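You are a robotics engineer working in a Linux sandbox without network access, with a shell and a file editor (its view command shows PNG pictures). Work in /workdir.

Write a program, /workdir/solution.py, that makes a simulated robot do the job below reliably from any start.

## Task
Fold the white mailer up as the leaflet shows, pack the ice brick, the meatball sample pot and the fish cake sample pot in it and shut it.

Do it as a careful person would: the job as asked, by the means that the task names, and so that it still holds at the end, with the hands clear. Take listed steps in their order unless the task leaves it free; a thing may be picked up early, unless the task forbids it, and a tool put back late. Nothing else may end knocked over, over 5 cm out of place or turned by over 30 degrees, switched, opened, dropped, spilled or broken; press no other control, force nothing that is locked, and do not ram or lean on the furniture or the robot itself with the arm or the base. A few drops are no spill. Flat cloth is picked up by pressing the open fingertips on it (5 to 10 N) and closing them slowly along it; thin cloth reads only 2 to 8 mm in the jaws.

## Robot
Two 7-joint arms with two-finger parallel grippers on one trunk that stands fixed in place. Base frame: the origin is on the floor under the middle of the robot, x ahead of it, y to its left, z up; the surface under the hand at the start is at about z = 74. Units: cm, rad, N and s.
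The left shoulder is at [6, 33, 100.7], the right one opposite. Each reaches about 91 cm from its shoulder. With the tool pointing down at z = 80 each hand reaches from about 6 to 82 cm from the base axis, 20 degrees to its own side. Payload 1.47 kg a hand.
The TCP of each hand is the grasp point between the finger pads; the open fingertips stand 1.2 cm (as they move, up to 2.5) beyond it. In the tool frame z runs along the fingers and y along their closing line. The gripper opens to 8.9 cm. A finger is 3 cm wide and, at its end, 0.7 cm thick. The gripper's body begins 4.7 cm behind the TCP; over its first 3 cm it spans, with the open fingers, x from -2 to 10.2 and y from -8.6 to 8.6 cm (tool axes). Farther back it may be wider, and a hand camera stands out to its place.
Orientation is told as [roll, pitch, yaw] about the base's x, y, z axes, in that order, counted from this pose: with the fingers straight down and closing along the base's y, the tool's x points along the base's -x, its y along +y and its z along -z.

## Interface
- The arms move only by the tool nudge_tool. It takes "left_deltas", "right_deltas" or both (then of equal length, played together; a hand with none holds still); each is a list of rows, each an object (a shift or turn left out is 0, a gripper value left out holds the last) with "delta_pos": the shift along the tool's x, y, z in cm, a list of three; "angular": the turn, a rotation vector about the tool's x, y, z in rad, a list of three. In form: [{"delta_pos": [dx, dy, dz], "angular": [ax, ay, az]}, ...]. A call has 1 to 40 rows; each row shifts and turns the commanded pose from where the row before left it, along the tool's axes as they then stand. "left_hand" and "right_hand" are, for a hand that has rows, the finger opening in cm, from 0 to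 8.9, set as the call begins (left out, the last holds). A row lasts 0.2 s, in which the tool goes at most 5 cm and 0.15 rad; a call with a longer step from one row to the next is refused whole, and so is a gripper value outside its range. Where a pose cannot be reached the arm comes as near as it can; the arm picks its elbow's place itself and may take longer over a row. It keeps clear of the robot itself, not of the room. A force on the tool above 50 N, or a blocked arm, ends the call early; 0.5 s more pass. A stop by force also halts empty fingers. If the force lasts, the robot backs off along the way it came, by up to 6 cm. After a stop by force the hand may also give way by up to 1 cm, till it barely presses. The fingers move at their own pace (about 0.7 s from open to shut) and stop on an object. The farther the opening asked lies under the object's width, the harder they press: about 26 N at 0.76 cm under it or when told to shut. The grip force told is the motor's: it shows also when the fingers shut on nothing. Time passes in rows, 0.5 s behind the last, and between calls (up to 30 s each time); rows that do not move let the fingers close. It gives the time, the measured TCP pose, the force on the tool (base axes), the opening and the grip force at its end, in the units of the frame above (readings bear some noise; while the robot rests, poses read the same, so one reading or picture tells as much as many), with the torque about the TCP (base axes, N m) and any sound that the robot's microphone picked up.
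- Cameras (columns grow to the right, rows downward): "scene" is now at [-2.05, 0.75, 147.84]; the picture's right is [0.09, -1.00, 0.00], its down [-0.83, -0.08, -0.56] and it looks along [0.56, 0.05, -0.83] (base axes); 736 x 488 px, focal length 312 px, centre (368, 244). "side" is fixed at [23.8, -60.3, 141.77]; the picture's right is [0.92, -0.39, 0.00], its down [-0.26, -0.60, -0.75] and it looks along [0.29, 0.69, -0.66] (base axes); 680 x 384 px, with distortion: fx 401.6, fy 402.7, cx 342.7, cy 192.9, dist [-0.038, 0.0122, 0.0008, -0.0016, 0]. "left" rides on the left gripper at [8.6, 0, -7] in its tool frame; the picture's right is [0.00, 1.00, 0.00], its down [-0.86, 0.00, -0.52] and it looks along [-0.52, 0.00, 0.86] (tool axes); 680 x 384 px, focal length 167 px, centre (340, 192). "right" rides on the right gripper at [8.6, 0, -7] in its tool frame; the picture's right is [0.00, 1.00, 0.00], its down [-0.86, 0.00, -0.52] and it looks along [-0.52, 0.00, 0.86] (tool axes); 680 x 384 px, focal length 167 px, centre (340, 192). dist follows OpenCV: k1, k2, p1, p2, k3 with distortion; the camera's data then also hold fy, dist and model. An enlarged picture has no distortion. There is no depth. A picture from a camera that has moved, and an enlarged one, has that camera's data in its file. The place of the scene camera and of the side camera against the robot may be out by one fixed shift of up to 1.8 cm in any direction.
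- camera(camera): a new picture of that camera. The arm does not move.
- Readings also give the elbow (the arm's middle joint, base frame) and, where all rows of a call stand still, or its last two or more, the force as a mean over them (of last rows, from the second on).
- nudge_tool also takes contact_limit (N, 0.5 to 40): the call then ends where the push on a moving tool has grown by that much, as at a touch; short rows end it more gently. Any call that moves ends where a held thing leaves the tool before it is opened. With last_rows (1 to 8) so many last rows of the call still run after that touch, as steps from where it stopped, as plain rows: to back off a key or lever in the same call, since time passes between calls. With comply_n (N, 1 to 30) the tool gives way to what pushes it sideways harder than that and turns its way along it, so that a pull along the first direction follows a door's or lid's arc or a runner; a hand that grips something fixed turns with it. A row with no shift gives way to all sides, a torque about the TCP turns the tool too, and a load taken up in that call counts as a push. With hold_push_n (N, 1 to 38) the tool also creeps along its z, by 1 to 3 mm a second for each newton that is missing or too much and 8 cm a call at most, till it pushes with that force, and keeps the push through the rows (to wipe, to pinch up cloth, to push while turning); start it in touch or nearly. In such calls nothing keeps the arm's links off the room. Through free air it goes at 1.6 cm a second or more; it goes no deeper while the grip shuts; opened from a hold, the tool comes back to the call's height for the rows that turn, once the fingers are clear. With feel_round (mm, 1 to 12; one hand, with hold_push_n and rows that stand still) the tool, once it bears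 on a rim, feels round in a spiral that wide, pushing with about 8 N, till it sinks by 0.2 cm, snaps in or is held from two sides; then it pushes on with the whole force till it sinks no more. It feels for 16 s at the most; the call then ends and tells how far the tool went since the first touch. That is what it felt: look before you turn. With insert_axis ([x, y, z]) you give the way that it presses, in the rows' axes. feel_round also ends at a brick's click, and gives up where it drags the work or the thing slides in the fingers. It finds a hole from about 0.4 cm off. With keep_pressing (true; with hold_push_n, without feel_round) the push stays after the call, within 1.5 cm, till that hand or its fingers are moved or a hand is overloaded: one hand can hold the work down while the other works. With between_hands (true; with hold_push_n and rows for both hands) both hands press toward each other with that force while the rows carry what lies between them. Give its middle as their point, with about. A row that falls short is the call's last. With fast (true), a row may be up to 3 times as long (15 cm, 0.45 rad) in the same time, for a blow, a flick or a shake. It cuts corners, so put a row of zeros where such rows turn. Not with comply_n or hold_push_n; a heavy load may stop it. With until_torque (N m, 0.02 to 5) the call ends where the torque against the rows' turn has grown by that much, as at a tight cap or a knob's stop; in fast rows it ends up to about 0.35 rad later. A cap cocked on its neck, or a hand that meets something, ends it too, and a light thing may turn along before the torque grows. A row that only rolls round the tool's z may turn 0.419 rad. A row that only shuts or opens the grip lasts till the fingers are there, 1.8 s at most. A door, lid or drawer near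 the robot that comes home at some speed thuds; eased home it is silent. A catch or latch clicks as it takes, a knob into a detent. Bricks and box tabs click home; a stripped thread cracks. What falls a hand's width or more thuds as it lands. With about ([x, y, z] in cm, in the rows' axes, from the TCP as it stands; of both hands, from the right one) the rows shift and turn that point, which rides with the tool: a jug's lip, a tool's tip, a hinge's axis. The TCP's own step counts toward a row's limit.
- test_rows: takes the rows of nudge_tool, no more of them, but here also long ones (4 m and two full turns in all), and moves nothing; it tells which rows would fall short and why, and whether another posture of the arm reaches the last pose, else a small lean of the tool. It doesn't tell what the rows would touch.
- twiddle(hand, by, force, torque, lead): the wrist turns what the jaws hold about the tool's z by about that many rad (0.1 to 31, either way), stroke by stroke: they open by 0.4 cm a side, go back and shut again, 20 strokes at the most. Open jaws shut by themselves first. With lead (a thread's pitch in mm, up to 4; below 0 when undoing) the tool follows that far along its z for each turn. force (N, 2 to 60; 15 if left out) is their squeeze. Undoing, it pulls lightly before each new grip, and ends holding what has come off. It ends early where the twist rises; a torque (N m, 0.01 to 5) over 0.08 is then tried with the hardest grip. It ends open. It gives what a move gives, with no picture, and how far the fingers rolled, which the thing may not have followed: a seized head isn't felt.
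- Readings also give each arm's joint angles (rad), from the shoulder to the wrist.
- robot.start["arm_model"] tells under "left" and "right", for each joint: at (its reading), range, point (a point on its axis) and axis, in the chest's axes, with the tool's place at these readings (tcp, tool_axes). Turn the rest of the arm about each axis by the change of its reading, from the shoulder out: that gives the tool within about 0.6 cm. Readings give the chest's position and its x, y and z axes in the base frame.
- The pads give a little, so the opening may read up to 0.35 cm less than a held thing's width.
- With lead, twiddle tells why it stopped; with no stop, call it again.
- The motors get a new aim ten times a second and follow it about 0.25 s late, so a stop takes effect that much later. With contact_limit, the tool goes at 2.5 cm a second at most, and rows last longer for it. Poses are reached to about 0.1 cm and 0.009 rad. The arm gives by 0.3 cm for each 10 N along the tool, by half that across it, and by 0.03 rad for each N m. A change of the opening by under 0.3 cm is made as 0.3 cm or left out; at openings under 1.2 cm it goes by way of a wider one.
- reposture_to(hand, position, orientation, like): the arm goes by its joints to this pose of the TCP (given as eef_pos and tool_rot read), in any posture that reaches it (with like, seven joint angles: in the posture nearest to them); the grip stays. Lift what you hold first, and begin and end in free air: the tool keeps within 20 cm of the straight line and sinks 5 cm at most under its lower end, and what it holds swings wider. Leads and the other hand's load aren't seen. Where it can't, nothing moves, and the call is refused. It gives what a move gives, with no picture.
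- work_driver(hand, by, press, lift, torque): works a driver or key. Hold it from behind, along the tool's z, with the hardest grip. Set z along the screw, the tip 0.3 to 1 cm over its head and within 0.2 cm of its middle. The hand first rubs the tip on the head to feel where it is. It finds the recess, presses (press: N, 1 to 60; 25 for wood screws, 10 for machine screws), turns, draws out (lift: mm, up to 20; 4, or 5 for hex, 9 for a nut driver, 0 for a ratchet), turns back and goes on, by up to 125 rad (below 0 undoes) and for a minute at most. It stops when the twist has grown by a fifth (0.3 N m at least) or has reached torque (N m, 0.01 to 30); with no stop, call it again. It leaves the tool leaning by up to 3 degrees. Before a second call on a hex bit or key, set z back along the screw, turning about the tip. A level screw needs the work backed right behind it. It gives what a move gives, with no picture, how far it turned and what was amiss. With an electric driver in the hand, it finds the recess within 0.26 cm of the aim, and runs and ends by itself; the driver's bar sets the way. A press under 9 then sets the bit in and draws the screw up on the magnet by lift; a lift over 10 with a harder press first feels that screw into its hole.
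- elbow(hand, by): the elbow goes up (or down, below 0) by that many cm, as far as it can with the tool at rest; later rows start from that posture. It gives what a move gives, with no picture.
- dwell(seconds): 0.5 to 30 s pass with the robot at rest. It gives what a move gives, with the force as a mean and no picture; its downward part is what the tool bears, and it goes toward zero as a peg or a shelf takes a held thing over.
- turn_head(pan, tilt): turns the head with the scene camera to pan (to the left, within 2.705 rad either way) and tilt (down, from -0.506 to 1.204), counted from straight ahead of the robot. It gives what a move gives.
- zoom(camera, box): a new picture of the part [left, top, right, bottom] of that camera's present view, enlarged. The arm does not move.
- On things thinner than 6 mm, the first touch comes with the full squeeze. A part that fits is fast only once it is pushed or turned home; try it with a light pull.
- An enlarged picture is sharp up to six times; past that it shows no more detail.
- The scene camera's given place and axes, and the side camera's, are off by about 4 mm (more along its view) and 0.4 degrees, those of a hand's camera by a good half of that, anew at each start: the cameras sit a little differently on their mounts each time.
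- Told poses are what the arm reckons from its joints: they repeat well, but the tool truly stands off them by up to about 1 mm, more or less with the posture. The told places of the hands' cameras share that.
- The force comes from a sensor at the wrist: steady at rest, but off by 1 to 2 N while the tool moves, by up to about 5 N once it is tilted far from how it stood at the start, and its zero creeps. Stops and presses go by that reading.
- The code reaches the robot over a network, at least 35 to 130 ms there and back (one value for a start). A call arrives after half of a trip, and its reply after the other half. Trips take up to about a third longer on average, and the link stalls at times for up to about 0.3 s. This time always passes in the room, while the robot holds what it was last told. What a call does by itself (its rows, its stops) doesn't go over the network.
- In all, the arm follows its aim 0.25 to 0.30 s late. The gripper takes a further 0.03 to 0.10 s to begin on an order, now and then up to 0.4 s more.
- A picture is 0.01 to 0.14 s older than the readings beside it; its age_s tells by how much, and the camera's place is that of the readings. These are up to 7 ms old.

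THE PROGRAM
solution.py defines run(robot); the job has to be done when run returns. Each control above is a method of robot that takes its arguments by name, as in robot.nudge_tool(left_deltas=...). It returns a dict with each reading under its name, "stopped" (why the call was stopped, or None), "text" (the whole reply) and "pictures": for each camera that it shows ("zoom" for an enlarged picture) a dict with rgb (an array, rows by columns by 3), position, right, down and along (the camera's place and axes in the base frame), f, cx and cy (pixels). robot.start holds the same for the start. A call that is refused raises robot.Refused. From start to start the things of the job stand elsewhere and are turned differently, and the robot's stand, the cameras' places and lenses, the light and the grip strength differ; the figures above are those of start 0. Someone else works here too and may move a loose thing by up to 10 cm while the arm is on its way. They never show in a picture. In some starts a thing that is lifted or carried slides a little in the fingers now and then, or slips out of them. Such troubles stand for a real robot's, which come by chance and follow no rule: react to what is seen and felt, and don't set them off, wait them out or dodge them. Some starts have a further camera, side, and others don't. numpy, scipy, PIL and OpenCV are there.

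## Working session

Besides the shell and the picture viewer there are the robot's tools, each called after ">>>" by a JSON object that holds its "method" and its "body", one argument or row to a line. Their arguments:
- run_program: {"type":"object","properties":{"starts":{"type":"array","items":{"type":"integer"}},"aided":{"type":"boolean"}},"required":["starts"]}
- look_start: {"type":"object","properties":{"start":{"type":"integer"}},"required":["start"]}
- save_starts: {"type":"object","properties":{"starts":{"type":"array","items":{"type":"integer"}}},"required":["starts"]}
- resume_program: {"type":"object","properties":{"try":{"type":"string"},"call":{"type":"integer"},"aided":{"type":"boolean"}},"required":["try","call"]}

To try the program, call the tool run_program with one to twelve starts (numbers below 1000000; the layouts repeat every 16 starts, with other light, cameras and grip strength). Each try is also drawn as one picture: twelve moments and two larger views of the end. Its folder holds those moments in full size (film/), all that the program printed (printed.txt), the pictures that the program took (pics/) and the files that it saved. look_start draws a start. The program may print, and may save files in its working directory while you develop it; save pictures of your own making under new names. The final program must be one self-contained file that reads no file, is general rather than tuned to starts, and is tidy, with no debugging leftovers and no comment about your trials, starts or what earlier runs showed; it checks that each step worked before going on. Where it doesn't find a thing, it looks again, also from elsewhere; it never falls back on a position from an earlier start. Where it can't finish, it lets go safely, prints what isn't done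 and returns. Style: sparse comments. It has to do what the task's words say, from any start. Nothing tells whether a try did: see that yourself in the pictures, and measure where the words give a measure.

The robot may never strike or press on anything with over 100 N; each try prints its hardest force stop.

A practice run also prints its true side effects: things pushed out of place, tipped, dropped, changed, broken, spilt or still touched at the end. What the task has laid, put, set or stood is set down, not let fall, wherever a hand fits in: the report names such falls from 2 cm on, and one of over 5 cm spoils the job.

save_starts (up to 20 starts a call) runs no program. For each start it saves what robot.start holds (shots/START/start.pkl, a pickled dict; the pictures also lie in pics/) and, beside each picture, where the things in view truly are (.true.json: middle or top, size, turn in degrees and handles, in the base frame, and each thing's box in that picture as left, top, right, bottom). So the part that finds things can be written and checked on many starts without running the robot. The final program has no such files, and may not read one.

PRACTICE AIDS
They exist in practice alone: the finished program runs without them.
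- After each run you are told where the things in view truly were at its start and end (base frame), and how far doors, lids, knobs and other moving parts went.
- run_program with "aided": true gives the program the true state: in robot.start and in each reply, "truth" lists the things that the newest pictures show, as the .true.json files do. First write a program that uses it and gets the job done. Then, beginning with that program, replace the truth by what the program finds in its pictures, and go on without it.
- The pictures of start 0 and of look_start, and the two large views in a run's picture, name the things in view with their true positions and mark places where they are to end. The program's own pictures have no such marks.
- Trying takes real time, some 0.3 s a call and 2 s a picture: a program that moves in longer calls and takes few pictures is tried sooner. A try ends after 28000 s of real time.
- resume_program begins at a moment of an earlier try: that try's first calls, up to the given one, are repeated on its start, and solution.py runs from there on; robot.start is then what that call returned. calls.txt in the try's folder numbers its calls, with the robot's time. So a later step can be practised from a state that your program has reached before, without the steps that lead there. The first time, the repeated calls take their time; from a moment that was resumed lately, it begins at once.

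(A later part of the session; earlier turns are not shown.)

```bash
cd /workdir && ls src dev && wc -l src/* && cat src/a_motion.py src/b_model.py
```

```text
dev:
e1.py
e10.py
e2.py
e3.py
e4.py
e5.py
e6.py
e7.py
e8.py
e9.py
f1.py
f2.py
f3.py
f4.py
full.py
g0.py
g1.py
geo.py
grect.py
h1.py
ik.py
lay.py
lg.sh
lib0.py
mk.sh
mont.py
q.sh
qq.sh
rect.py
top.py
vt.py
z_dev_old.py

src:
a_motion.py
b_model.py
b_vision.py
b_zeyes.py
c_fold.py
d_pack.py
e_shut.py
f_job.py
z_dev.py
  222 src/a_motion.py
   62 src/b_model.py
  194 src/b_vision.py
  128 src/b_zeyes.py
  301 src/c_fold.py
   22 src/d_pack.py
  130 src/e_shut.py
  261 src/f_job.py
   95 src/z_dev.py
 1415 total
"""Folds a roll-end mailer, packs it and shuts it. Units: cm, N, degrees unless named otherwise."""
import copy
import re

import numpy as np
import cv2
from scipy import ndimage, optimize, spatial
from scipy.spatial.transform import Rotation

UP = np.array([0., 0., 1.])
AHEAD = np.array([1., 0., 0.])
DOWN = np.diag([-1., 1., -1.])
STIFFNESS = 22.  # of the arm, N/cm
TIP = 2.43      # shut fingertips beyond the TCP
CARD = 0.28


class Trouble(Exception):
    pass


class Slipped(Trouble):
    pass


def sin(a):
    return np.sin(np.radians(a))


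def cos(a):
    return np.cos(np.radians(a))


def wrap(a, low=-180):
    return (a - low) % 360 + low


def heading(d):
    return np.degrees(np.arctan2(d[1], d[0]))


def unit(v):
    return np.asarray(v, float) / np.linalg.norm(v)


def turn(vector):
    return Rotation.from_rotvec(vector, degrees=True).as_matrix()


def reach(width):
    """How far the fingertips stand beyond the TCP at this opening."""
    return np.sqrt(5.5 ** 2 - (width / 2 - 0.9) ** 2) - 2.99


# A pose is [x, y, z of the shut fingertips, yaw, lean about x, lean about y].
def axes(pose):
    return turn([pose[4], pose[5], 0]) @ turn([0, 0, pose[3]]) @ DOWN


def as_pose(point, rot, at, near_yaw):
    axis = np.cross(rot[:, 2], UP)
    lean = axis / max(np.linalg.norm(axis), 1e-9) * np.degrees(np.arccos(np.clip(-rot[2, 2], -1, 1)))
    yaw = wrap(heading(-(turn(-lean) @ rot)[:, 0]), near_yaw - 180)
    return np.r_[point - rot @ np.subtract(at, (0, 0, TIP)), yaw, lean[:2]]


def tcp(pose):
    return pose[:3] - TIP * axes(pose)[:, 2]


def shifted(pose, by):
    return pose + np.r_[by, 0, 0, 0]


class Frame:
    """Mailer axes: u along the long walls, v toward the lid, w up from the table."""

    def __init__(self, x, y, z, yaw):
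        self.origin = np.array([x, y, z], float)
        self.yaw = yaw
        self.axes = turn([0, 0, yaw])
        self.u, self.v = self.axes[:, 0], self.axes[:, 1]

    def __call__(self, u, v, w=0.):
        return self.origin + self.axes @ [u, v, w]

    def local(self, point):
        return (np.asarray(point) - self.origin) @ self.axes


class Hand:
    def __init__(self, arms, name, side):
        self.arms, self.name, self.side = arms, name, side
        self.shoulder = np.array([6, 33 * side, 100.7])
        self.goal = self.rest = np.array([0, 0, 0, 150. * side, 0, 0])
        self.zero = np.zeros(3)

    def read(self, what):
        return np.array(self.arms.last[f'{self.name}_{what}'])

    @property
    def load(self):
        return self.read('contact_force') - self.zero

    def tare(self):
        self.zero = self.read('contact_force')

    @property
    def width(self):
        return float(self.read('width'))

    def measured(self):
        rot = Rotation.from_euler('xyz', self.read('tool_rot')).as_matrix() @ DOWN
        return as_pose(self.read('eef_pos'), rot, (0, 0, 0), self.goal[3])

    def pose(self, point, camera, lean=(0, 0, 0), at=(0, 0, TIP), roll=0):
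        """The pose that puts the tool's point `at` on `point`, with the hand camera on the side
        `camera`, the wrist leaning toward `lean` by that vector's length, and a roll about the tool's x."""
        yaw = self.side * wrap(self.side * (heading(camera) - 180), -30)
        rot = axes(np.r_[0, 0, 0, yaw, np.cross(UP, lean)[:2]]) @ turn([roll, 0, 0])
        return as_pose(point, rot, at, yaw)

    def press(self, way, newtons, travel):
        """Creeps along `way` till it pushes with that force. Returns False if nothing is met."""
        gone = 0.
        while gone < travel:
            missing = newtons + self.load @ way
            if abs(missing) < 0.6 + 0.08 * newtons:
                return True
            step = np.clip(missing / STIFFNESS, -0.5, 0.6) + 0.1 * (missing > newtons - 0.6)
            self.by(way * step, step=0.3, settle=2)
            gone += max(step, 0.05)
        return False

    def go(self, *poses, **options):
        return self.arms.move({self: poses}, **options)

    def by(self, *shifts, **options):
        return self.go(*[shifted(self.goal, s) for s in np.cumsum(shifts, axis=0)], **options)

    def home(self):
        """Goes by the joints to an upright posture beside the work, with the wrist in mid range."""
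        self.goal = np.array([38, 38 * self.side, self.arms.table + 28, 150 * self.side, 0, 0], float)
        self.arms.note(self.arms.robot.reposture_to(
            hand=self.name, position=tcp(self.goal).tolist(), orientation=[0, 0, float(np.radians(self.goal[3]))],
            like=[-0.15, -0.35, 0, 2.1, 0, 1.4, -0.6]))

    def grip(self, width, rows=4):
        return self.go(self.goal, width=width, settle=rows - 1)


class Arms:
    def __init__(self, robot):
        self.robot = robot
        self.last = dict(robot.start)
        self.table = 74.
        self.left, self.right = Hand(self, 'left', 1), Hand(self, 'right', -1)
        self.hands = (self.left, self.right)
        for hand in self.hands:
            hand.goal = hand.measured()

    def on(self, side):
        return self.left if side > 0 else self.right

    def note(self, reply):
        self.last.update(reply)
        return reply

    def dwell(self, seconds):
        self.note(self.robot.dwell(seconds=seconds))

    def move(self, paths, step=4.5, width=None, settle=0, carrying=False, **options):
        """Plays the hands' paths together, in rows of at most `step`. Returns False at a touch that was watched for."""
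        poses = interpolate(paths, step, settle)
        while len(next(iter(poses.values()))):
            call = {f'{hand.name}_deltas': rows([hand.goal] + path[:40]) for hand, path in poses.items()}
            if width is not None:
                call.update({f'{hand.name}_hand': float(width) for hand in paths})
                width = None
            reply = self.note(self.robot.nudge_tool(**call, **options))
            why = reply['stopped'] or next((line for line in reply['text'].split('\n') if 'as far as' in line), None)
            if not why:
                for hand, path in poses.items():
                    hand.goal = hand.measured() if 'hold_push_n' in options else path[:40][-1]
                poses = {hand: path[40:] for hand, path in poses.items()}
                continue
            goals = {hand: hand.goal for hand in self.hands}
            for hand in self.hands:
                hand.goal = hand.measured()
            if 'contact_limit' in options and 'left the tool' not in why and 'as far as' not in why:
                print('touch', why[:90])
                return False
            if 'left the tool' not in why:
                raise Trouble(f'a move ended early: {why}')
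            if carrying:
                raise Slipped(why)
            print('resumed', why[:40])
            # Card that was touched by both fingers counts as held: go on from where the call ended.
            done = max(int(re.search(r'row (\d+)', why).group(1)) - 1, 0)
            poses = interpolate({hand: poses[hand][done:] if hand in poses else [goals[hand]] for hand in self.hands}, 4.5, 0)
        return True


def interpolate(paths, step, settle):
    poses = {hand: [hand.goal] for hand in paths}
    for i in range(max(map(len, paths.values()))):
        legs = {hand: (poses[hand][-1], path[min(i, len(path) - 1)]) for hand, path in paths.items()}
        count = 1
        for a, b in legs.values():
            swing = np.linalg.norm(b[4:] - a[4:])
            count = max(count, (np.linalg.norm(b[:3] - a[:3]) + 0.043 * swing) / step,
                        (abs(b[3] - a[3]) + swing) / min(8.3, 2 + 4 * step))
        count = int(np.ceil(count - 1e-6))
        for hand, (a, b) in legs.items():
            poses[hand] += [a + (b - a) * k / count for k in range(1, count + 1)]
    return {hand: path[1:] + path[-1:] * settle for hand, path in poses.items()}


def rows(poses):
    return [{'delta_pos': ((tcp(b) - tcp(a)) @ axes(a)).tolist(),
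             'angular': Rotation.from_matrix(axes(a).T @ axes(b)).as_rotvec().tolist()}
            for a, b in zip(poses, poses[1:])]


def mirrored(half):
    return half + [(-u, v) for u, v in reversed(half)]


def blank_panels():
    """Each panel of the flat blank: its parent, the way it points, its crease's distance and its outline."""
    panels = {
        'floor': (None, (0, 0), 0, mirrored([(9.33, -5.15), (9.33, 5.15)])),
        'front': ('floor', (0, -1), 5.15, mirrored([(1.1, -10.44), (9.1, -10.44), (9.1, -5.15)])),
        'back': ('floor', (0, 1), 5.15, mirrored([(9.1, 5.15), (9.1, 10.45)])),
        'lid': ('back', (0, 1), 10.45, mirrored([(8.3, 10.45), (8.3, 20.41)])),
        'tuck': ('lid', (0, 1), 20.41, mirrored([(7.75, 20.41), (7.75, 22.7), (7.57, 23.6), (7.08, 24.35), (6.33, 24.85), (5.45, 25.02)]))}
    ear = [(9, 5.45), (13.4, 5.45), (13.8, 5.85), (13.8, 8.68), (11.3, 10.1), (9, 10.22)]
    sided = {
        'front ear': ('front', 9, [(u, -v) for u, v in ear]),
        'back ear': ('back', 9, ear),
        'wing': ('lid', 8.17, [(8.17, 10.65), (9.2, 10.95), (10.4, 11.8), (11.5, 13.1), (12.6, 14.9), (12.6, 18.15), (8.17, 19.65)]),
        'outer': ('floor', 9.33, [(9.33, -5.27), (14.64, -5.27), (14.64, 5.27), (9.33, 5.27)]),
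        'top': ('outer', 14.64, [(14.64, -4.87), (15.32, -4.85), (15.32, 4.85), (14.64, 4.87)]),
        'inner': ('top', 15.32, [(15.32, -4.85), (20.47, -4.58), (20.47, 4.58), (15.32, 4.85)])}
    for s in (1, -1):
        for name, (parent, crease, outline) in sided.items():
            panels[name, s] = (parent if parent in panels else (parent, s), (s, 0), crease, [(s * u, v) for u, v in outline])
    return panels


PANELS = blank_panels()


class Mailer:
    """Where the mailer stands and how far each of its creases is folded."""

    def __init__(self, frame, angles=None):
        self.frame = frame
        self.angles = dict(angles or dict.fromkeys(PANELS, 0.))

    def placements(self):
        """For each panel, the turn and shift that take its flat (u, v, 0) to its mid-plane in the base frame."""
        placed = {None: (self.frame.axes, self.frame(0, 0, CARD / 2))}
        for name, (parent, way, crease, _) in PANELS.items():
            rot, shift = placed[parent]
            fold = turn(np.array([way[1], -way[0], 0.]) * self.angles[name])
            pivot = np.array([*way, 0.]) * crease
            placed[name] = rot @ fold, shift + rot @ (pivot - fold @ pivot)
        del placed[None]
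        return placed

    def corners(self):
        return np.vstack([np.array(PANELS[name][3]) @ rot[:, :2].T + shift for name, (rot, shift) in self.placements().items()])


class Thing:
    def __init__(self, name, hues, width, length, height):
        self.name, self.hues, self.width, self.length, self.height = name, hues, width, length, height


BRICK = Thing('ice brick', (195, 235), 5.2, 7.5, 2.0)
MEATBALL = Thing('meatball sample pot', (140, 190), 4.6, 4.6, 2.2)
FISH_CAKE = Thing('fish cake sample pot', (8, 45), 4.6, 4.6, 2.2)
THINGS = (BRICK, MEATBALL, FISH_CAKE)
```

```bash
cd /workdir && cat src/c_fold.py src/d_pack.py src/e_shut.py
```

```text
def bear_down(hand, newtons):
    """Presses straight down from the hand's pose of first touch."""
    # The arm gives outward under load, so the push is aimed toward the shoulder.
    way = -UP - 0.47 * unit((hand.rest[:3] - hand.shoulder) * [1, 1, 0])
    hand.go(hand.rest, shifted(hand.rest, way * newtons / STIFFNESS), step=0.6, settle=2)
    for _ in range(5):
        load = hand.load
        if abs(load[2] - newtons) < 3 and np.hypot(*load[:2]) < 2.5:
            return
        hand.by(way * np.clip((newtons - load[2]) / 17, -0.8, 0.8) + load * [1, 1, 0] / STIFFNESS, step=0.6, settle=2)
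    if load[2] < newtons / 2:
        raise Trouble('the mailer was not felt under the fingers')


def hold_down(hand, point, camera, lean=(0, 0, 0), newtons=28):
    """Presses the shut fingertips on the card at `point`."""
    hand.rest = hand.pose(point + UP * (0.1 + 0.5 * sin(np.linalg.norm(lean))), camera, lean)
    hand.go(shifted(hand.rest, UP), step=2, settle=2)
    hand.tare()
    bear_down(hand, newtons)


def let_go(hand):
    hand.go(hand.rest, shifted(hand.rest, UP * 1.5), step=0.7)


def pinch_front(hand, box, s):
    """Takes the front wall between the fingers, which stands it upright, and bears down on it."""
    hand.rest = hand.pose(box(s * 5.5, -5.15, 1.2), box.u * s)
    hand.go(hand.pose(box(s * 14, -8, 16), box.u * s), shifted(hand.rest, UP * 8 - box.v), width=5)
    hand.go(shifted(hand.rest, -box.v * 0.6), step=2.5)
    hand.go(hand.rest, width=2.5, step=0.3)
    hand.grip(0)
    hand.tare()
    bear_down(hand, 15)


def release_front(hand, box, s):
    hand.go(hand.rest, step=0.5)
    hand.grip(4.5)
    hand.by(-box.v * 0.5, UP * 8)
    hand.go(hand.pose(box(s * 22, -6, 20), -box.v))


def tilted(pose, pivot, vector):
    rot = turn(vector)
    return as_pose(pivot + rot @ (pose[:3] - pivot), rot @ axes(pose), (0, 0, TIP), pose[3])


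def sweep(pose, start, end):
    return [pose(a) for a in np.linspace(start, end, int(abs(end - start) / 10) + 2)]


def between(a, b, part):
    return Frame(*(a.origin + (b.origin - a.origin) * part), a.yaw + wrap(b.yaw - a.yaw) * part)


def drag_blank(arms, box, goal):
    """Slides the flat blank under a fingertip of each hand."""
    across = turn([0, 0, -box.yaw - wrap(goal.yaw - box.yaw) / 2]) @ [0, 1, 0]

    def pose(hand, frame, height):
        out = frame.axes @ across * hand.side
        return hand.pose(frame(0, 3, CARD + height) + out * 9.5, np.cross(out, UP) * hand.side, out * 12 - AHEAD * 8)

    arms.move({hand: [pose(hand, box, 12), pose(hand, box, 1.2)] for hand in arms.hands}, width=0, settle=2)
    sunk = {}
    for hand in arms.hands:
        hand.tare()
        hand.by(UP * -0.7, step=0.4)
        if not hand.press(-UP, 6, 1.5):
            raise Trouble('the blank was not felt')
        sunk[hand] = hand.goal - pose(hand, box, 0)
    sh(arms, 'pressed')
    frames = [between(box, goal, k) for k in np.linspace(0, 1, 10)]
    arms.move({hand: [pose(hand, frame, 0) + sunk[hand] for frame in frames] for hand in arms.hands}, step=1.2, settle=1)
    sh(arms, 'dragged')
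    arms.move({hand: [pose(hand, goal, 1), pose(hand, goal, 12)] for hand in arms.hands}, step=2.5)


SPREAD = 5.0


def get_under(hand, hinge, out, length, top, side):
    """Gets a fingertip under a flat flap whose free edge lies `length` from `hinge` along `out`.
    One finger lifts the edge by friction, then the other slides in below it."""
    lifter = (-1.5, side * (SPREAD / 2 + 0.4), reach(SPREAD))
    roll = -side * 20

    def pose(radius, height, skew, lean, roll):
        face = turn([0, 0, side * skew]) @ out
        point = hinge + out * np.sqrt(radius ** 2 - height ** 2) + UP * height + np.cross(out, UP) * lifter[1]
        return hand.pose(point, face, face * lean, lifter, roll)

    hand.go(pose(length + 1.5, 4, -4, 0, 0), width=SPREAD)
    hand.go(pose(length + 0.8, 0.6, -4, 0, 0), step=2, settle=2)
    hand.tare()
    hand.by(UP * -0.6, step=0.3)
    if not hand.press(-UP, 4, 1):
        raise Trouble('the table was not felt')
    hand.by(UP * (hand.measured()[2] + 0.07 - hand.goal[2]), -out * 0.5, step=0.3, settle=2)
    if not hand.press(-out, 4.5, 2):
        raise Trouble('the edge of the tuck flap was not felt')
    offset = hand.goal - pose(length, 0, -4, 0, 0)
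    sh(hand.arms, 'edge %s %s' % (offset[:3], hand.measured()[:3] - hand.goal[:3]))
    steps = [(0, 0.1, -5, 0, 0), (0.02, 0.25, -6, 0, roll / 4), (0.05, 0.5, -8, 0, roll / 2), (0.08, 0.75, -10, 0, roll * 0.75),
             (0.1, 1, -10, 0, roll), (0.05, 1, 6, 0, roll), (0.05, 1, 6, 30, roll)]
    hand.go(*[pose(length - less, part * top, *rest) + offset for less, part, *rest in steps], step=0.7)
    sh(hand.arms, 'walk')


def pusher(hand, hinge, out, width, side):
    """Poses that put the corner of one fingertip on the outside of a flap standing at an angle."""
    face = turn([0, 0, side * 6]) @ out
    finger = -side * (width / 2 + 0.4)

    def pose(angle, radius=4.6):
        point = hinge + UP * CARD / 2 + (out * cos(angle) + UP * sin(angle)) * radius \
            + (out * sin(angle) - UP * cos(angle)) * CARD / 2 + np.cross(out, UP) * finger
        lean = min(35, 170 - angle, 20 * point[2] - 20 * hinge[2] - 10)
        return hand.pose(point, face, face * lean, (-1.5, finger, reach(width)))
    return pose


def raise_back_wall(arms, box):
    """Lifts the lid by its far edge, which folds the back wall up."""
    m = np.sign(box.v[1])
    hand, holder = arms.on(m), arms.on(-m)
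    v, away = box.v, box.u * m
    arms.move({hand: [hand.pose(box(0, 27, 12), v)], holder: [holder.pose(box(0, -6, 12), away, -v * 50)]}, width=0)
    hold_down(holder, box(0, -3, CARD), away, -v * 50)
    get_under(hand, box(0, 5.15), v, 19.85, 4, m)
    arc = pusher(hand, box(0, 5.15), v, SPREAD, m)
    hand.go(arc(11, 18.3), arc(30, 18.3), arc(45, 18.1), arc(60, 17.5), arc(75, 12), arc(82, 7), *sweep(arc, 88, 132), step=0.9)
    sh(arms, '132')
    hand.go(*sweep(arc, 132, 50), step=1.5)
    let_go(holder)


def overfold_back_wall(arms, box, overfold):
    """Card springs back by two fifths, so the wall is folded far past upright and held there."""
    m = np.sign(box.v[1])
    hand, holder = arms.on(m), arms.on(-m)
    arc = pusher(hand, box(0, 5.15), box.v, SPREAD, m)
    hold_down(holder, box(0, -8, CARD), box.u * m, -box.v * 50)
    hand.go(*sweep(arc, 55, overfold), step=0.9)
    arms.dwell(10)
    sh(arms, 'dwelt')
    hand.go(*sweep(arc, overfold, 60), step=1.2)
    let_go(holder)
    sh(arms, 'free')


def fold_front_wall(arms, box, back, overfold):
    """Tips the mailer back by its lid to get a finger under the front wall, and overfolds that."""
    m = np.sign(box.v[1])
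    hand, holder = arms.on(-m), arms.on(m)
    v, away = box.v, box.u * m

    def top(angle, radius=17.3):
        return holder.pose(box(0, 5.15 + radius * cos(angle), radius * sin(angle)), away, v * (90 - angle))

    def arc(angle):
        radius = np.interp(angle, (22, 60, 120), (3.4, 3.9, 4.3))
        point = box(-3.5 * m, -5.15 - radius * cos(angle) - sin(angle) * CARD / 2, radius * sin(angle) + (1 - cos(angle)) * CARD / 2)
        return hand.pose(point, away, -v * np.interp(angle, (60, 120), (47, 42)), (0, -m * 0.4, TIP))

    arms.move({holder: [shifted(holder.goal, v * 6 + UP * 4), holder.pose(box(0, 16, 27), away)],
               hand: [shifted(hand.goal, -v * 8 + UP * 4), shifted(arc(22), -v * 6 + UP * 3)]})
    holder.go(top(back, 25), top(back), width=7, step=2.5)
    holder.grip(0)
    holder.go(*[top(a) for a in np.linspace(back, 59, 5)], step=1.2)
    sh(arms, 'tip')
    hand.go(shifted(arc(22), -v * 4), arc(22), step=2)
    sh(arms, 'under')
    holder.grip(6)
    holder.go(top(65, 23), holder.pose(box(5.5 * m, -1, 24), away), step=3)
    holder.go(holder.pose(box(5.5 * m, -0.3, 8), away), width=0)
    holder.go(holder.pose(box(5.5 * m, 0.6, 2), away), step=2)
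    hold_down(holder, box(5.5 * m, 0.8, CARD), away)
    sh(arms, 'hold')
    hand.go(*sweep(arc, 22, overfold), step=0.9)
    sh(arms, 'over')
    arms.dwell(8)
    sh(arms, 'dwelt')
    hand.go(*sweep(arc, overfold, 60), step=1.2)
    let_go(holder)
    arms.move({holder: [holder.pose(box(5.5 * m, -1, 10), away), holder.pose(box(5.5 * m, -1, 26), away)],
               hand: [shifted(hand.goal, -v * 8 + UP * 6)]})
    sh(arms, 'free')
    holder.home()


def carry_by_front(hand, box, goal):
    """Slides the mailer to `goal` by its front wall."""
    def grasp(frame, lift=0):
        return hand.pose(frame(0, -5.65, 2 + lift), -frame.u * hand.side, -frame.v * 14)

    hand.go(grasp(box, 8), width=5)
    hand.go(grasp(box), step=2)
    hand.grip(0)
    hand.go(*[grasp(between(box, goal, k)) for k in np.linspace(0, 1, 10)], step=1.5)
    hand.grip(4)
    hand.by(UP * 8)
    hand.home()


def fold_ear(hand, box, s, t, wall, overfold=156):
    """Pushes an ear round its upright crease, low down, with the wrist out to the side."""
    out, back = box.u * s, box.v * t
    root = box(s * 9, t * (5.15 + 1.1 * cos(wall)), 1.2)

    def pose(angle, off=0.):
        along = out * cos(angle) - back * sin(angle)
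        normal = out * sin(angle) + back * cos(angle)
        corner = np.interp(angle, (85, 95), (-1.5, 1.5))
        point = root + along * np.interp(angle, (85, 95, 110, 130), (3.7, 2.3, 2.4, 2.9)) + normal * (CARD / 2 + off) - back * corner
        return hand.pose(point + out * 0.26 - UP * 0.3, -box.v, out * 50)

    hand.go(shifted(pose(0, 2.2), out * 4 + UP * 2), pose(0, 2.2), step=3, width=0)
    hand.go(*sweep(pose, 0, 85), *sweep(pose, 95, overfold), step=0.9)
    sh(hand.arms, 'ear')
    hand.arms.dwell(8)
    hand.go(*sweep(pose, overfold, 95), shifted(pose(95), out * 3), shifted(pose(95), out * 8 + UP * 2), step=1.2)
    sh(hand.arms, 'rel')


def erect_back(hand, box, s):
    """Pushes the top of the lid forward, which stands the back wall up."""
    def pose(angle, radius=18.):
        return hand.pose(box(s * 5, 5.75 + radius * cos(angle), radius * sin(angle)), box.u * s, box.u * s * 30)

    hand.go(hand.pose(box(s * 20, 6, 25), box.u * s, box.u * s * 30), pose(64, 25), width=0)
    hand.go(*sweep(pose, 64, 93), pose(84), pose(84, 24), step=2)
    hand.go(hand.pose(box(s * 22, 0, 22), -box.v))
    sh(hand.arms, 'erect')


def raiser(hand, box, s):
    """Poses of the hand whose inner finger lifts a side flap from below."""
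    def pose(angle, width=0):
        point = box(s * (9.33 + 9.5 * cos(angle) + sin(angle) * CARD / 2), ROLL_AT, 9.5 * sin(angle))
        lean = np.interp(angle, (45, 90), (50, 0))
        return hand.pose(point, -box.v, box.u * s * lean, (0, s * (width / 2 + 0.4), reach(width)))
    return pose


ROLL_AT = -0.8


def raise_side(hand, holder, box, s, far):
    """The holder tilts the mailer about its other side, so that a finger gets under this side's flap."""
    out, raising = box.u * s, raiser(hand, box, s)
    hand.go(shifted(raising(7), out * 5 + UP * 6), width=0)
    holder.go(holder.rest, tilted(holder.rest, box(-s * far, 0), -box.v * s * np.degrees(3 / (20.4 + far))), step=0.7)
    sh(hand.arms, 'tilt')
    hand.go(shifted(raising(7), out * 3), raising(7), step=1.5)
    holder.go(holder.rest, step=0.5, settle=2)
    bear_down(holder, 15)
    sh(hand.arms, 'down')
    hand.go(*sweep(raising, 7, 90), *sweep(raising, 90, 35), step=1.3)
    hand.by(out * 4, out * 2 + UP * 12)
    sh(hand.arms, 'raised')


def roll_side(hand, box, s):
    """Rolls a raised side flap over the ears and presses its tab into the slot. Tells whether it clicked."""
    out, raising = box.u * s, raiser(hand, box, s)

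    def rolling(angle, width):
        pivot, radius = (9.33, 4.2) if angle <= 90 else (8.65, np.interp(angle, (90, 110, 140, 160), (3.5, 3.5, 4.2, 4.55)))
        u = pivot - radius * sin(angle) + cos(angle) * CARD / 2 + np.interp(angle, (70, 110), (0.4, 0))
        w = 5.45 + radius * cos(angle) + sin(angle) * CARD / 2
        return hand.pose(box(s * (u + width / 2), ROLL_AT, w), -box.v, at=(0, 0, reach(width)))

    hand.go(shifted(raising(28), out * 5 + UP * 8), shifted(raising(28), out * 4), width=0)
    hand.go(*sweep(raising, 28, 55), step=1.3)
    hand.grip(5)
    hand.go(*[raising(a, 5) for a in (70, 80, 88)], step=0.8, settle=1)
    hand.go(rolling(0, 5), step=0.8)
    sh(hand.arms, f'r0 {bw()}')
    hand.go(*[rolling(a, 5) for a in range(15, 126, 14)], step=0.8)
    sh(hand.arms, f'r113 {bw()}')
    for angle, width in ((128, 4.8), (140, 4.2), (152, 3.4), (164, 2.5), (174, 1.7)):
        hand.go(rolling(angle, width + 0.5), step=0.7)
        hand.go(rolling(angle, width), width=width, step=0.7, settle=1)
        sh(hand.arms, f'r{angle} {hand.width}', ('BW', 'RIW', 'RWT', 'LIW', 'LWT'))
    hand.go(hand.pose(box(s * 8.85, ROLL_AT, 0.8), -box.v), step=0.5)
    hand.grip(0)
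    sh(hand.arms, f'pinch {hand.width}')
    hand.grip(3)
    hand.by(UP * 7)
    hand.go(hand.pose(box(s * 8.9, ROLL_AT, 6.6), -box.v), width=0, step=0.4, settle=2)
    hand.tare()
    hand.by(UP * -0.8, step=0.4)
    hand.press(-UP, 10, 1)
    sh(hand.arms, 'press')
    hand.by(UP * 3, out * 8 + UP * 8)
    sh(hand.arms, 'free')


# Where each thing is lowered and where it is then slid to (u, v), the hand's lean, and its grip ahead of the middle.
BERTHS = {BRICK: ((-3.2, 0.4), (-4.1, 0.4), 0, 1.5),
          MEATBALL: ((2.6, 1.5), (1.9, 2.4), 22, 0),
          FISH_CAKE: ((4.1, -2.1), (4.2, -1.5), 0, 0)}


def grasp_pose(hand, thing, centre, camera, lean=0, ahead=0):
    """The pose that holds `thing` by the upper half of its sides when it stands at `centre`."""
    point = centre + unit(camera) * ahead + UP * (1.0 + 1.2 * sin(lean))
    return hand.pose(point, camera, unit(camera) * lean, (0, 0, reach(thing.width)))


def set_down(hand, thing, pose):
    """Lowers the held thing till it stands, and only then opens the fingers."""
    if hand.go(shifted(pose, UP * 0.4), step=0.6, settle=2, carrying=True, contact_limit=5):
        hand.tare()
        hand.by(UP * -0.3, step=0.3, carrying=True)
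        hand.press(-UP, 2.5, 1)
    hand.grip(thing.width + 0.7)
    hand.by(UP * 3, step=1.5)


LID_HINGE = (5.15, 5.44)
LID = 9.96


def level_pose(hand, box, point, roll=0):
    """The hand lies level and points in from its own side, the camera up or rolled toward the front."""
    out = box.u * hand.side
    return hand.pose(point, -out * cos(roll) - box.v * sin(roll), out * 90)


def pinch_level(hand, box, point, roll):
    out = box.u * hand.side
    hand.rest = level_pose(hand, box, point, roll)
    hand.go(shifted(hand.rest, out * 14 + UP * 6), shifted(hand.rest, out * 9), width=5)
    hand.go(hand.rest, step=2)
    hand.grip(0)
    hand.go(shifted(hand.rest, UP * -0.4), step=0.4)
    sh(hand.arms, f'pinched {hand.width}')


def release_level(hand, box):
    hand.go(hand.rest, step=0.4)
    hand.grip(2.5)
    hand.by(box.u * hand.side * 10, step=2.5)


def fold_tuck(hand, box, overfold):
    out = box.u * hand.side

    def pose(angle, off=0.):
        along = UP * cos(angle) - box.v * sin(angle)
        normal = box.v * cos(angle) + UP * sin(angle)
        corner = np.interp(angle, (85, 95), (1.5, -1.5))
        point = box(hand.side * 2, 5.15, 5.44 + LID) + along * np.interp(angle, (85, 95), (3.9, 3.1)) + normal * (CARD / 2 + off)
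        return hand.pose(point, -box.v, out * 15, (corner, 0, TIP))

    hand.go(shifted(pose(0, 2), out * 14 + UP * 5), shifted(pose(0, 2), UP * 4), width=0)
    hand.go(pose(0, 2), step=2)
    hand.go(*sweep(pose, 0, 85), *sweep(pose, 95, overfold), step=0.9)
    sh(hand.arms, 'tuck')
    hand.arms.dwell(8)
    hand.go(*sweep(pose, overfold, 95), shifted(pose(95), UP * 5), step=1.2)
    hand.by(out * 18)
    sh(hand.arms, 'rel')


def fold_wing(hand, box, overfold):
    out = box.u * hand.side

    def pose(angle, off=0.):
        along = out * cos(angle) - box.v * sin(angle)
        normal = out * sin(angle) + box.v * cos(angle)
        corner = np.interp(angle, (85, 95), (0.4, -0.4))
        point = box(hand.side * 8.17, 5.15, 11.3) + along * 3.4 + normal * (CARD / 2 + off) + box.v * corner
        return level_pose(hand, box, point)

    hand.go(shifted(pose(0, 2), out * 12 + UP * 6), shifted(pose(0, 2), out * 5), width=0)
    hand.go(pose(0, 2), step=2)
    hand.go(*sweep(pose, 0, overfold), step=0.9)
    sh(hand.arms, 'wing')
    hand.arms.dwell(8)
    sh(hand.arms, 'dwelt')
    hand.go(*sweep(pose, overfold, 90), shifted(pose(90), out * 9), step=1.2)
    sh(hand.arms, 'rel')


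def fold_lid_flaps(arms, box):
    left, right = arms.left, arms.right
    pinch_level(right, box, box(-6.2, 5.15, 11.5), 0)
    fold_tuck(left, box, 130)
    fold_wing(left, box, 148)
    pinch_level(left, box, box(5.2, 5.15 - 2.7 * sin(80), 5.44 + LID + 2.7 * cos(80)), 80)
    release_level(right, box)
    fold_wing(right, box, 148)
    hold_side(right, box)
    left.go(left.rest, step=0.4)
    left.grip(1.4)
    left.by((UP * cos(80) - box.v * sin(80)) * 5.5, box.u * 10, step=1.5)
    sh(arms, 'flaps')


def hold_side(hand, box):
    out = box.u * hand.side
    hand.go(hand.pose(box(hand.side * 17, -3.3, 11), -box.v, out * 55), width=0)
    hold_down(hand, box(hand.side * 8.62, -3.3, 5.4), -box.v, out * 55, 15)
    sh(hand.arms, 'hold')


def shut_lid(hand, holder, box):
    """One finger brings the lid down while the other tips the tuck flap in behind the front wall."""
    def on_lid(lid, radius, off=CARD / 2):
        return box(0, *LID_HINGE) + (UP * cos(lid) - box.v * sin(lid)) * radius + (box.v * cos(lid) + UP * sin(lid)) * off

    def on_tuck(lid, tuck):
        a = lid + tuck
        return on_lid(lid, LID, 0) + (UP * cos(a) - box.v * sin(a)) * 2.2 + (box.v * cos(a) + UP * sin(a)) * CARD / 2

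    def pose(lid, width, lean=0., off=CARD / 2):
        rear = width / 2 + np.interp(lid - lean, (85, 95), (0, 0.4))
        return hand.pose(on_lid(lid, 6, off), box.u * hand.side, -box.v * lean, (0, -hand.side * rear, reach(width)))

    def straddle(lid, tuck):
        line = on_tuck(lid, tuck) - on_lid(lid, 6)
        return np.linalg.norm(line), -np.degrees(np.arcsin(unit(line)[2]))

    hand.go(shifted(pose(0, 8.9, 0, 1.5), box.u * hand.side * 12 + UP * 9), shifted(pose(0, 8.9, 0, 1.5), UP * 7), width=8.9)
    hand.go(pose(0, 8.9, 0, 1.5), step=2)
    for lid in (15, 25, 35, 45):
        hand.go(pose(lid, 8.9, -10 * lid / 45), step=0.8)
        sh(hand.arms, f'lid {lid}')
    for tuck in (60, 80, 95, 107):
        width, lean = straddle(45, tuck)
        hand.go(pose(45, width, lean), width=width, step=0.5, settle=2)
        sh(hand.arms, f'tuck {tuck} {width:.1f} {lean:.0f}')
    for lid in (54, 63, 70, 77):
        hand.go(pose(lid, *straddle(lid, 107)), step=0.6, settle=1)
        sh(hand.arms, f'lid {lid}')
    for width in (5.5, 7):
        hand.go(pose(77, width, 10), width=width, step=0.6)
    sh(hand.arms, 'opened')
    for lid in (82, 87, 90, 92, 94, 96):
        hand.go(pose(lid, 7, 0), step=0.5, settle=1)
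        sh(hand.arms, f'lid {lid}')
    hand.by(UP * 8)
    sh(hand.arms, 'released')
    hand.arms.dwell(10)
    sh(hand.arms, 'later')
    hand.home();snap(hand.arms, box(0, 0, 6), 'scene', 60)
```

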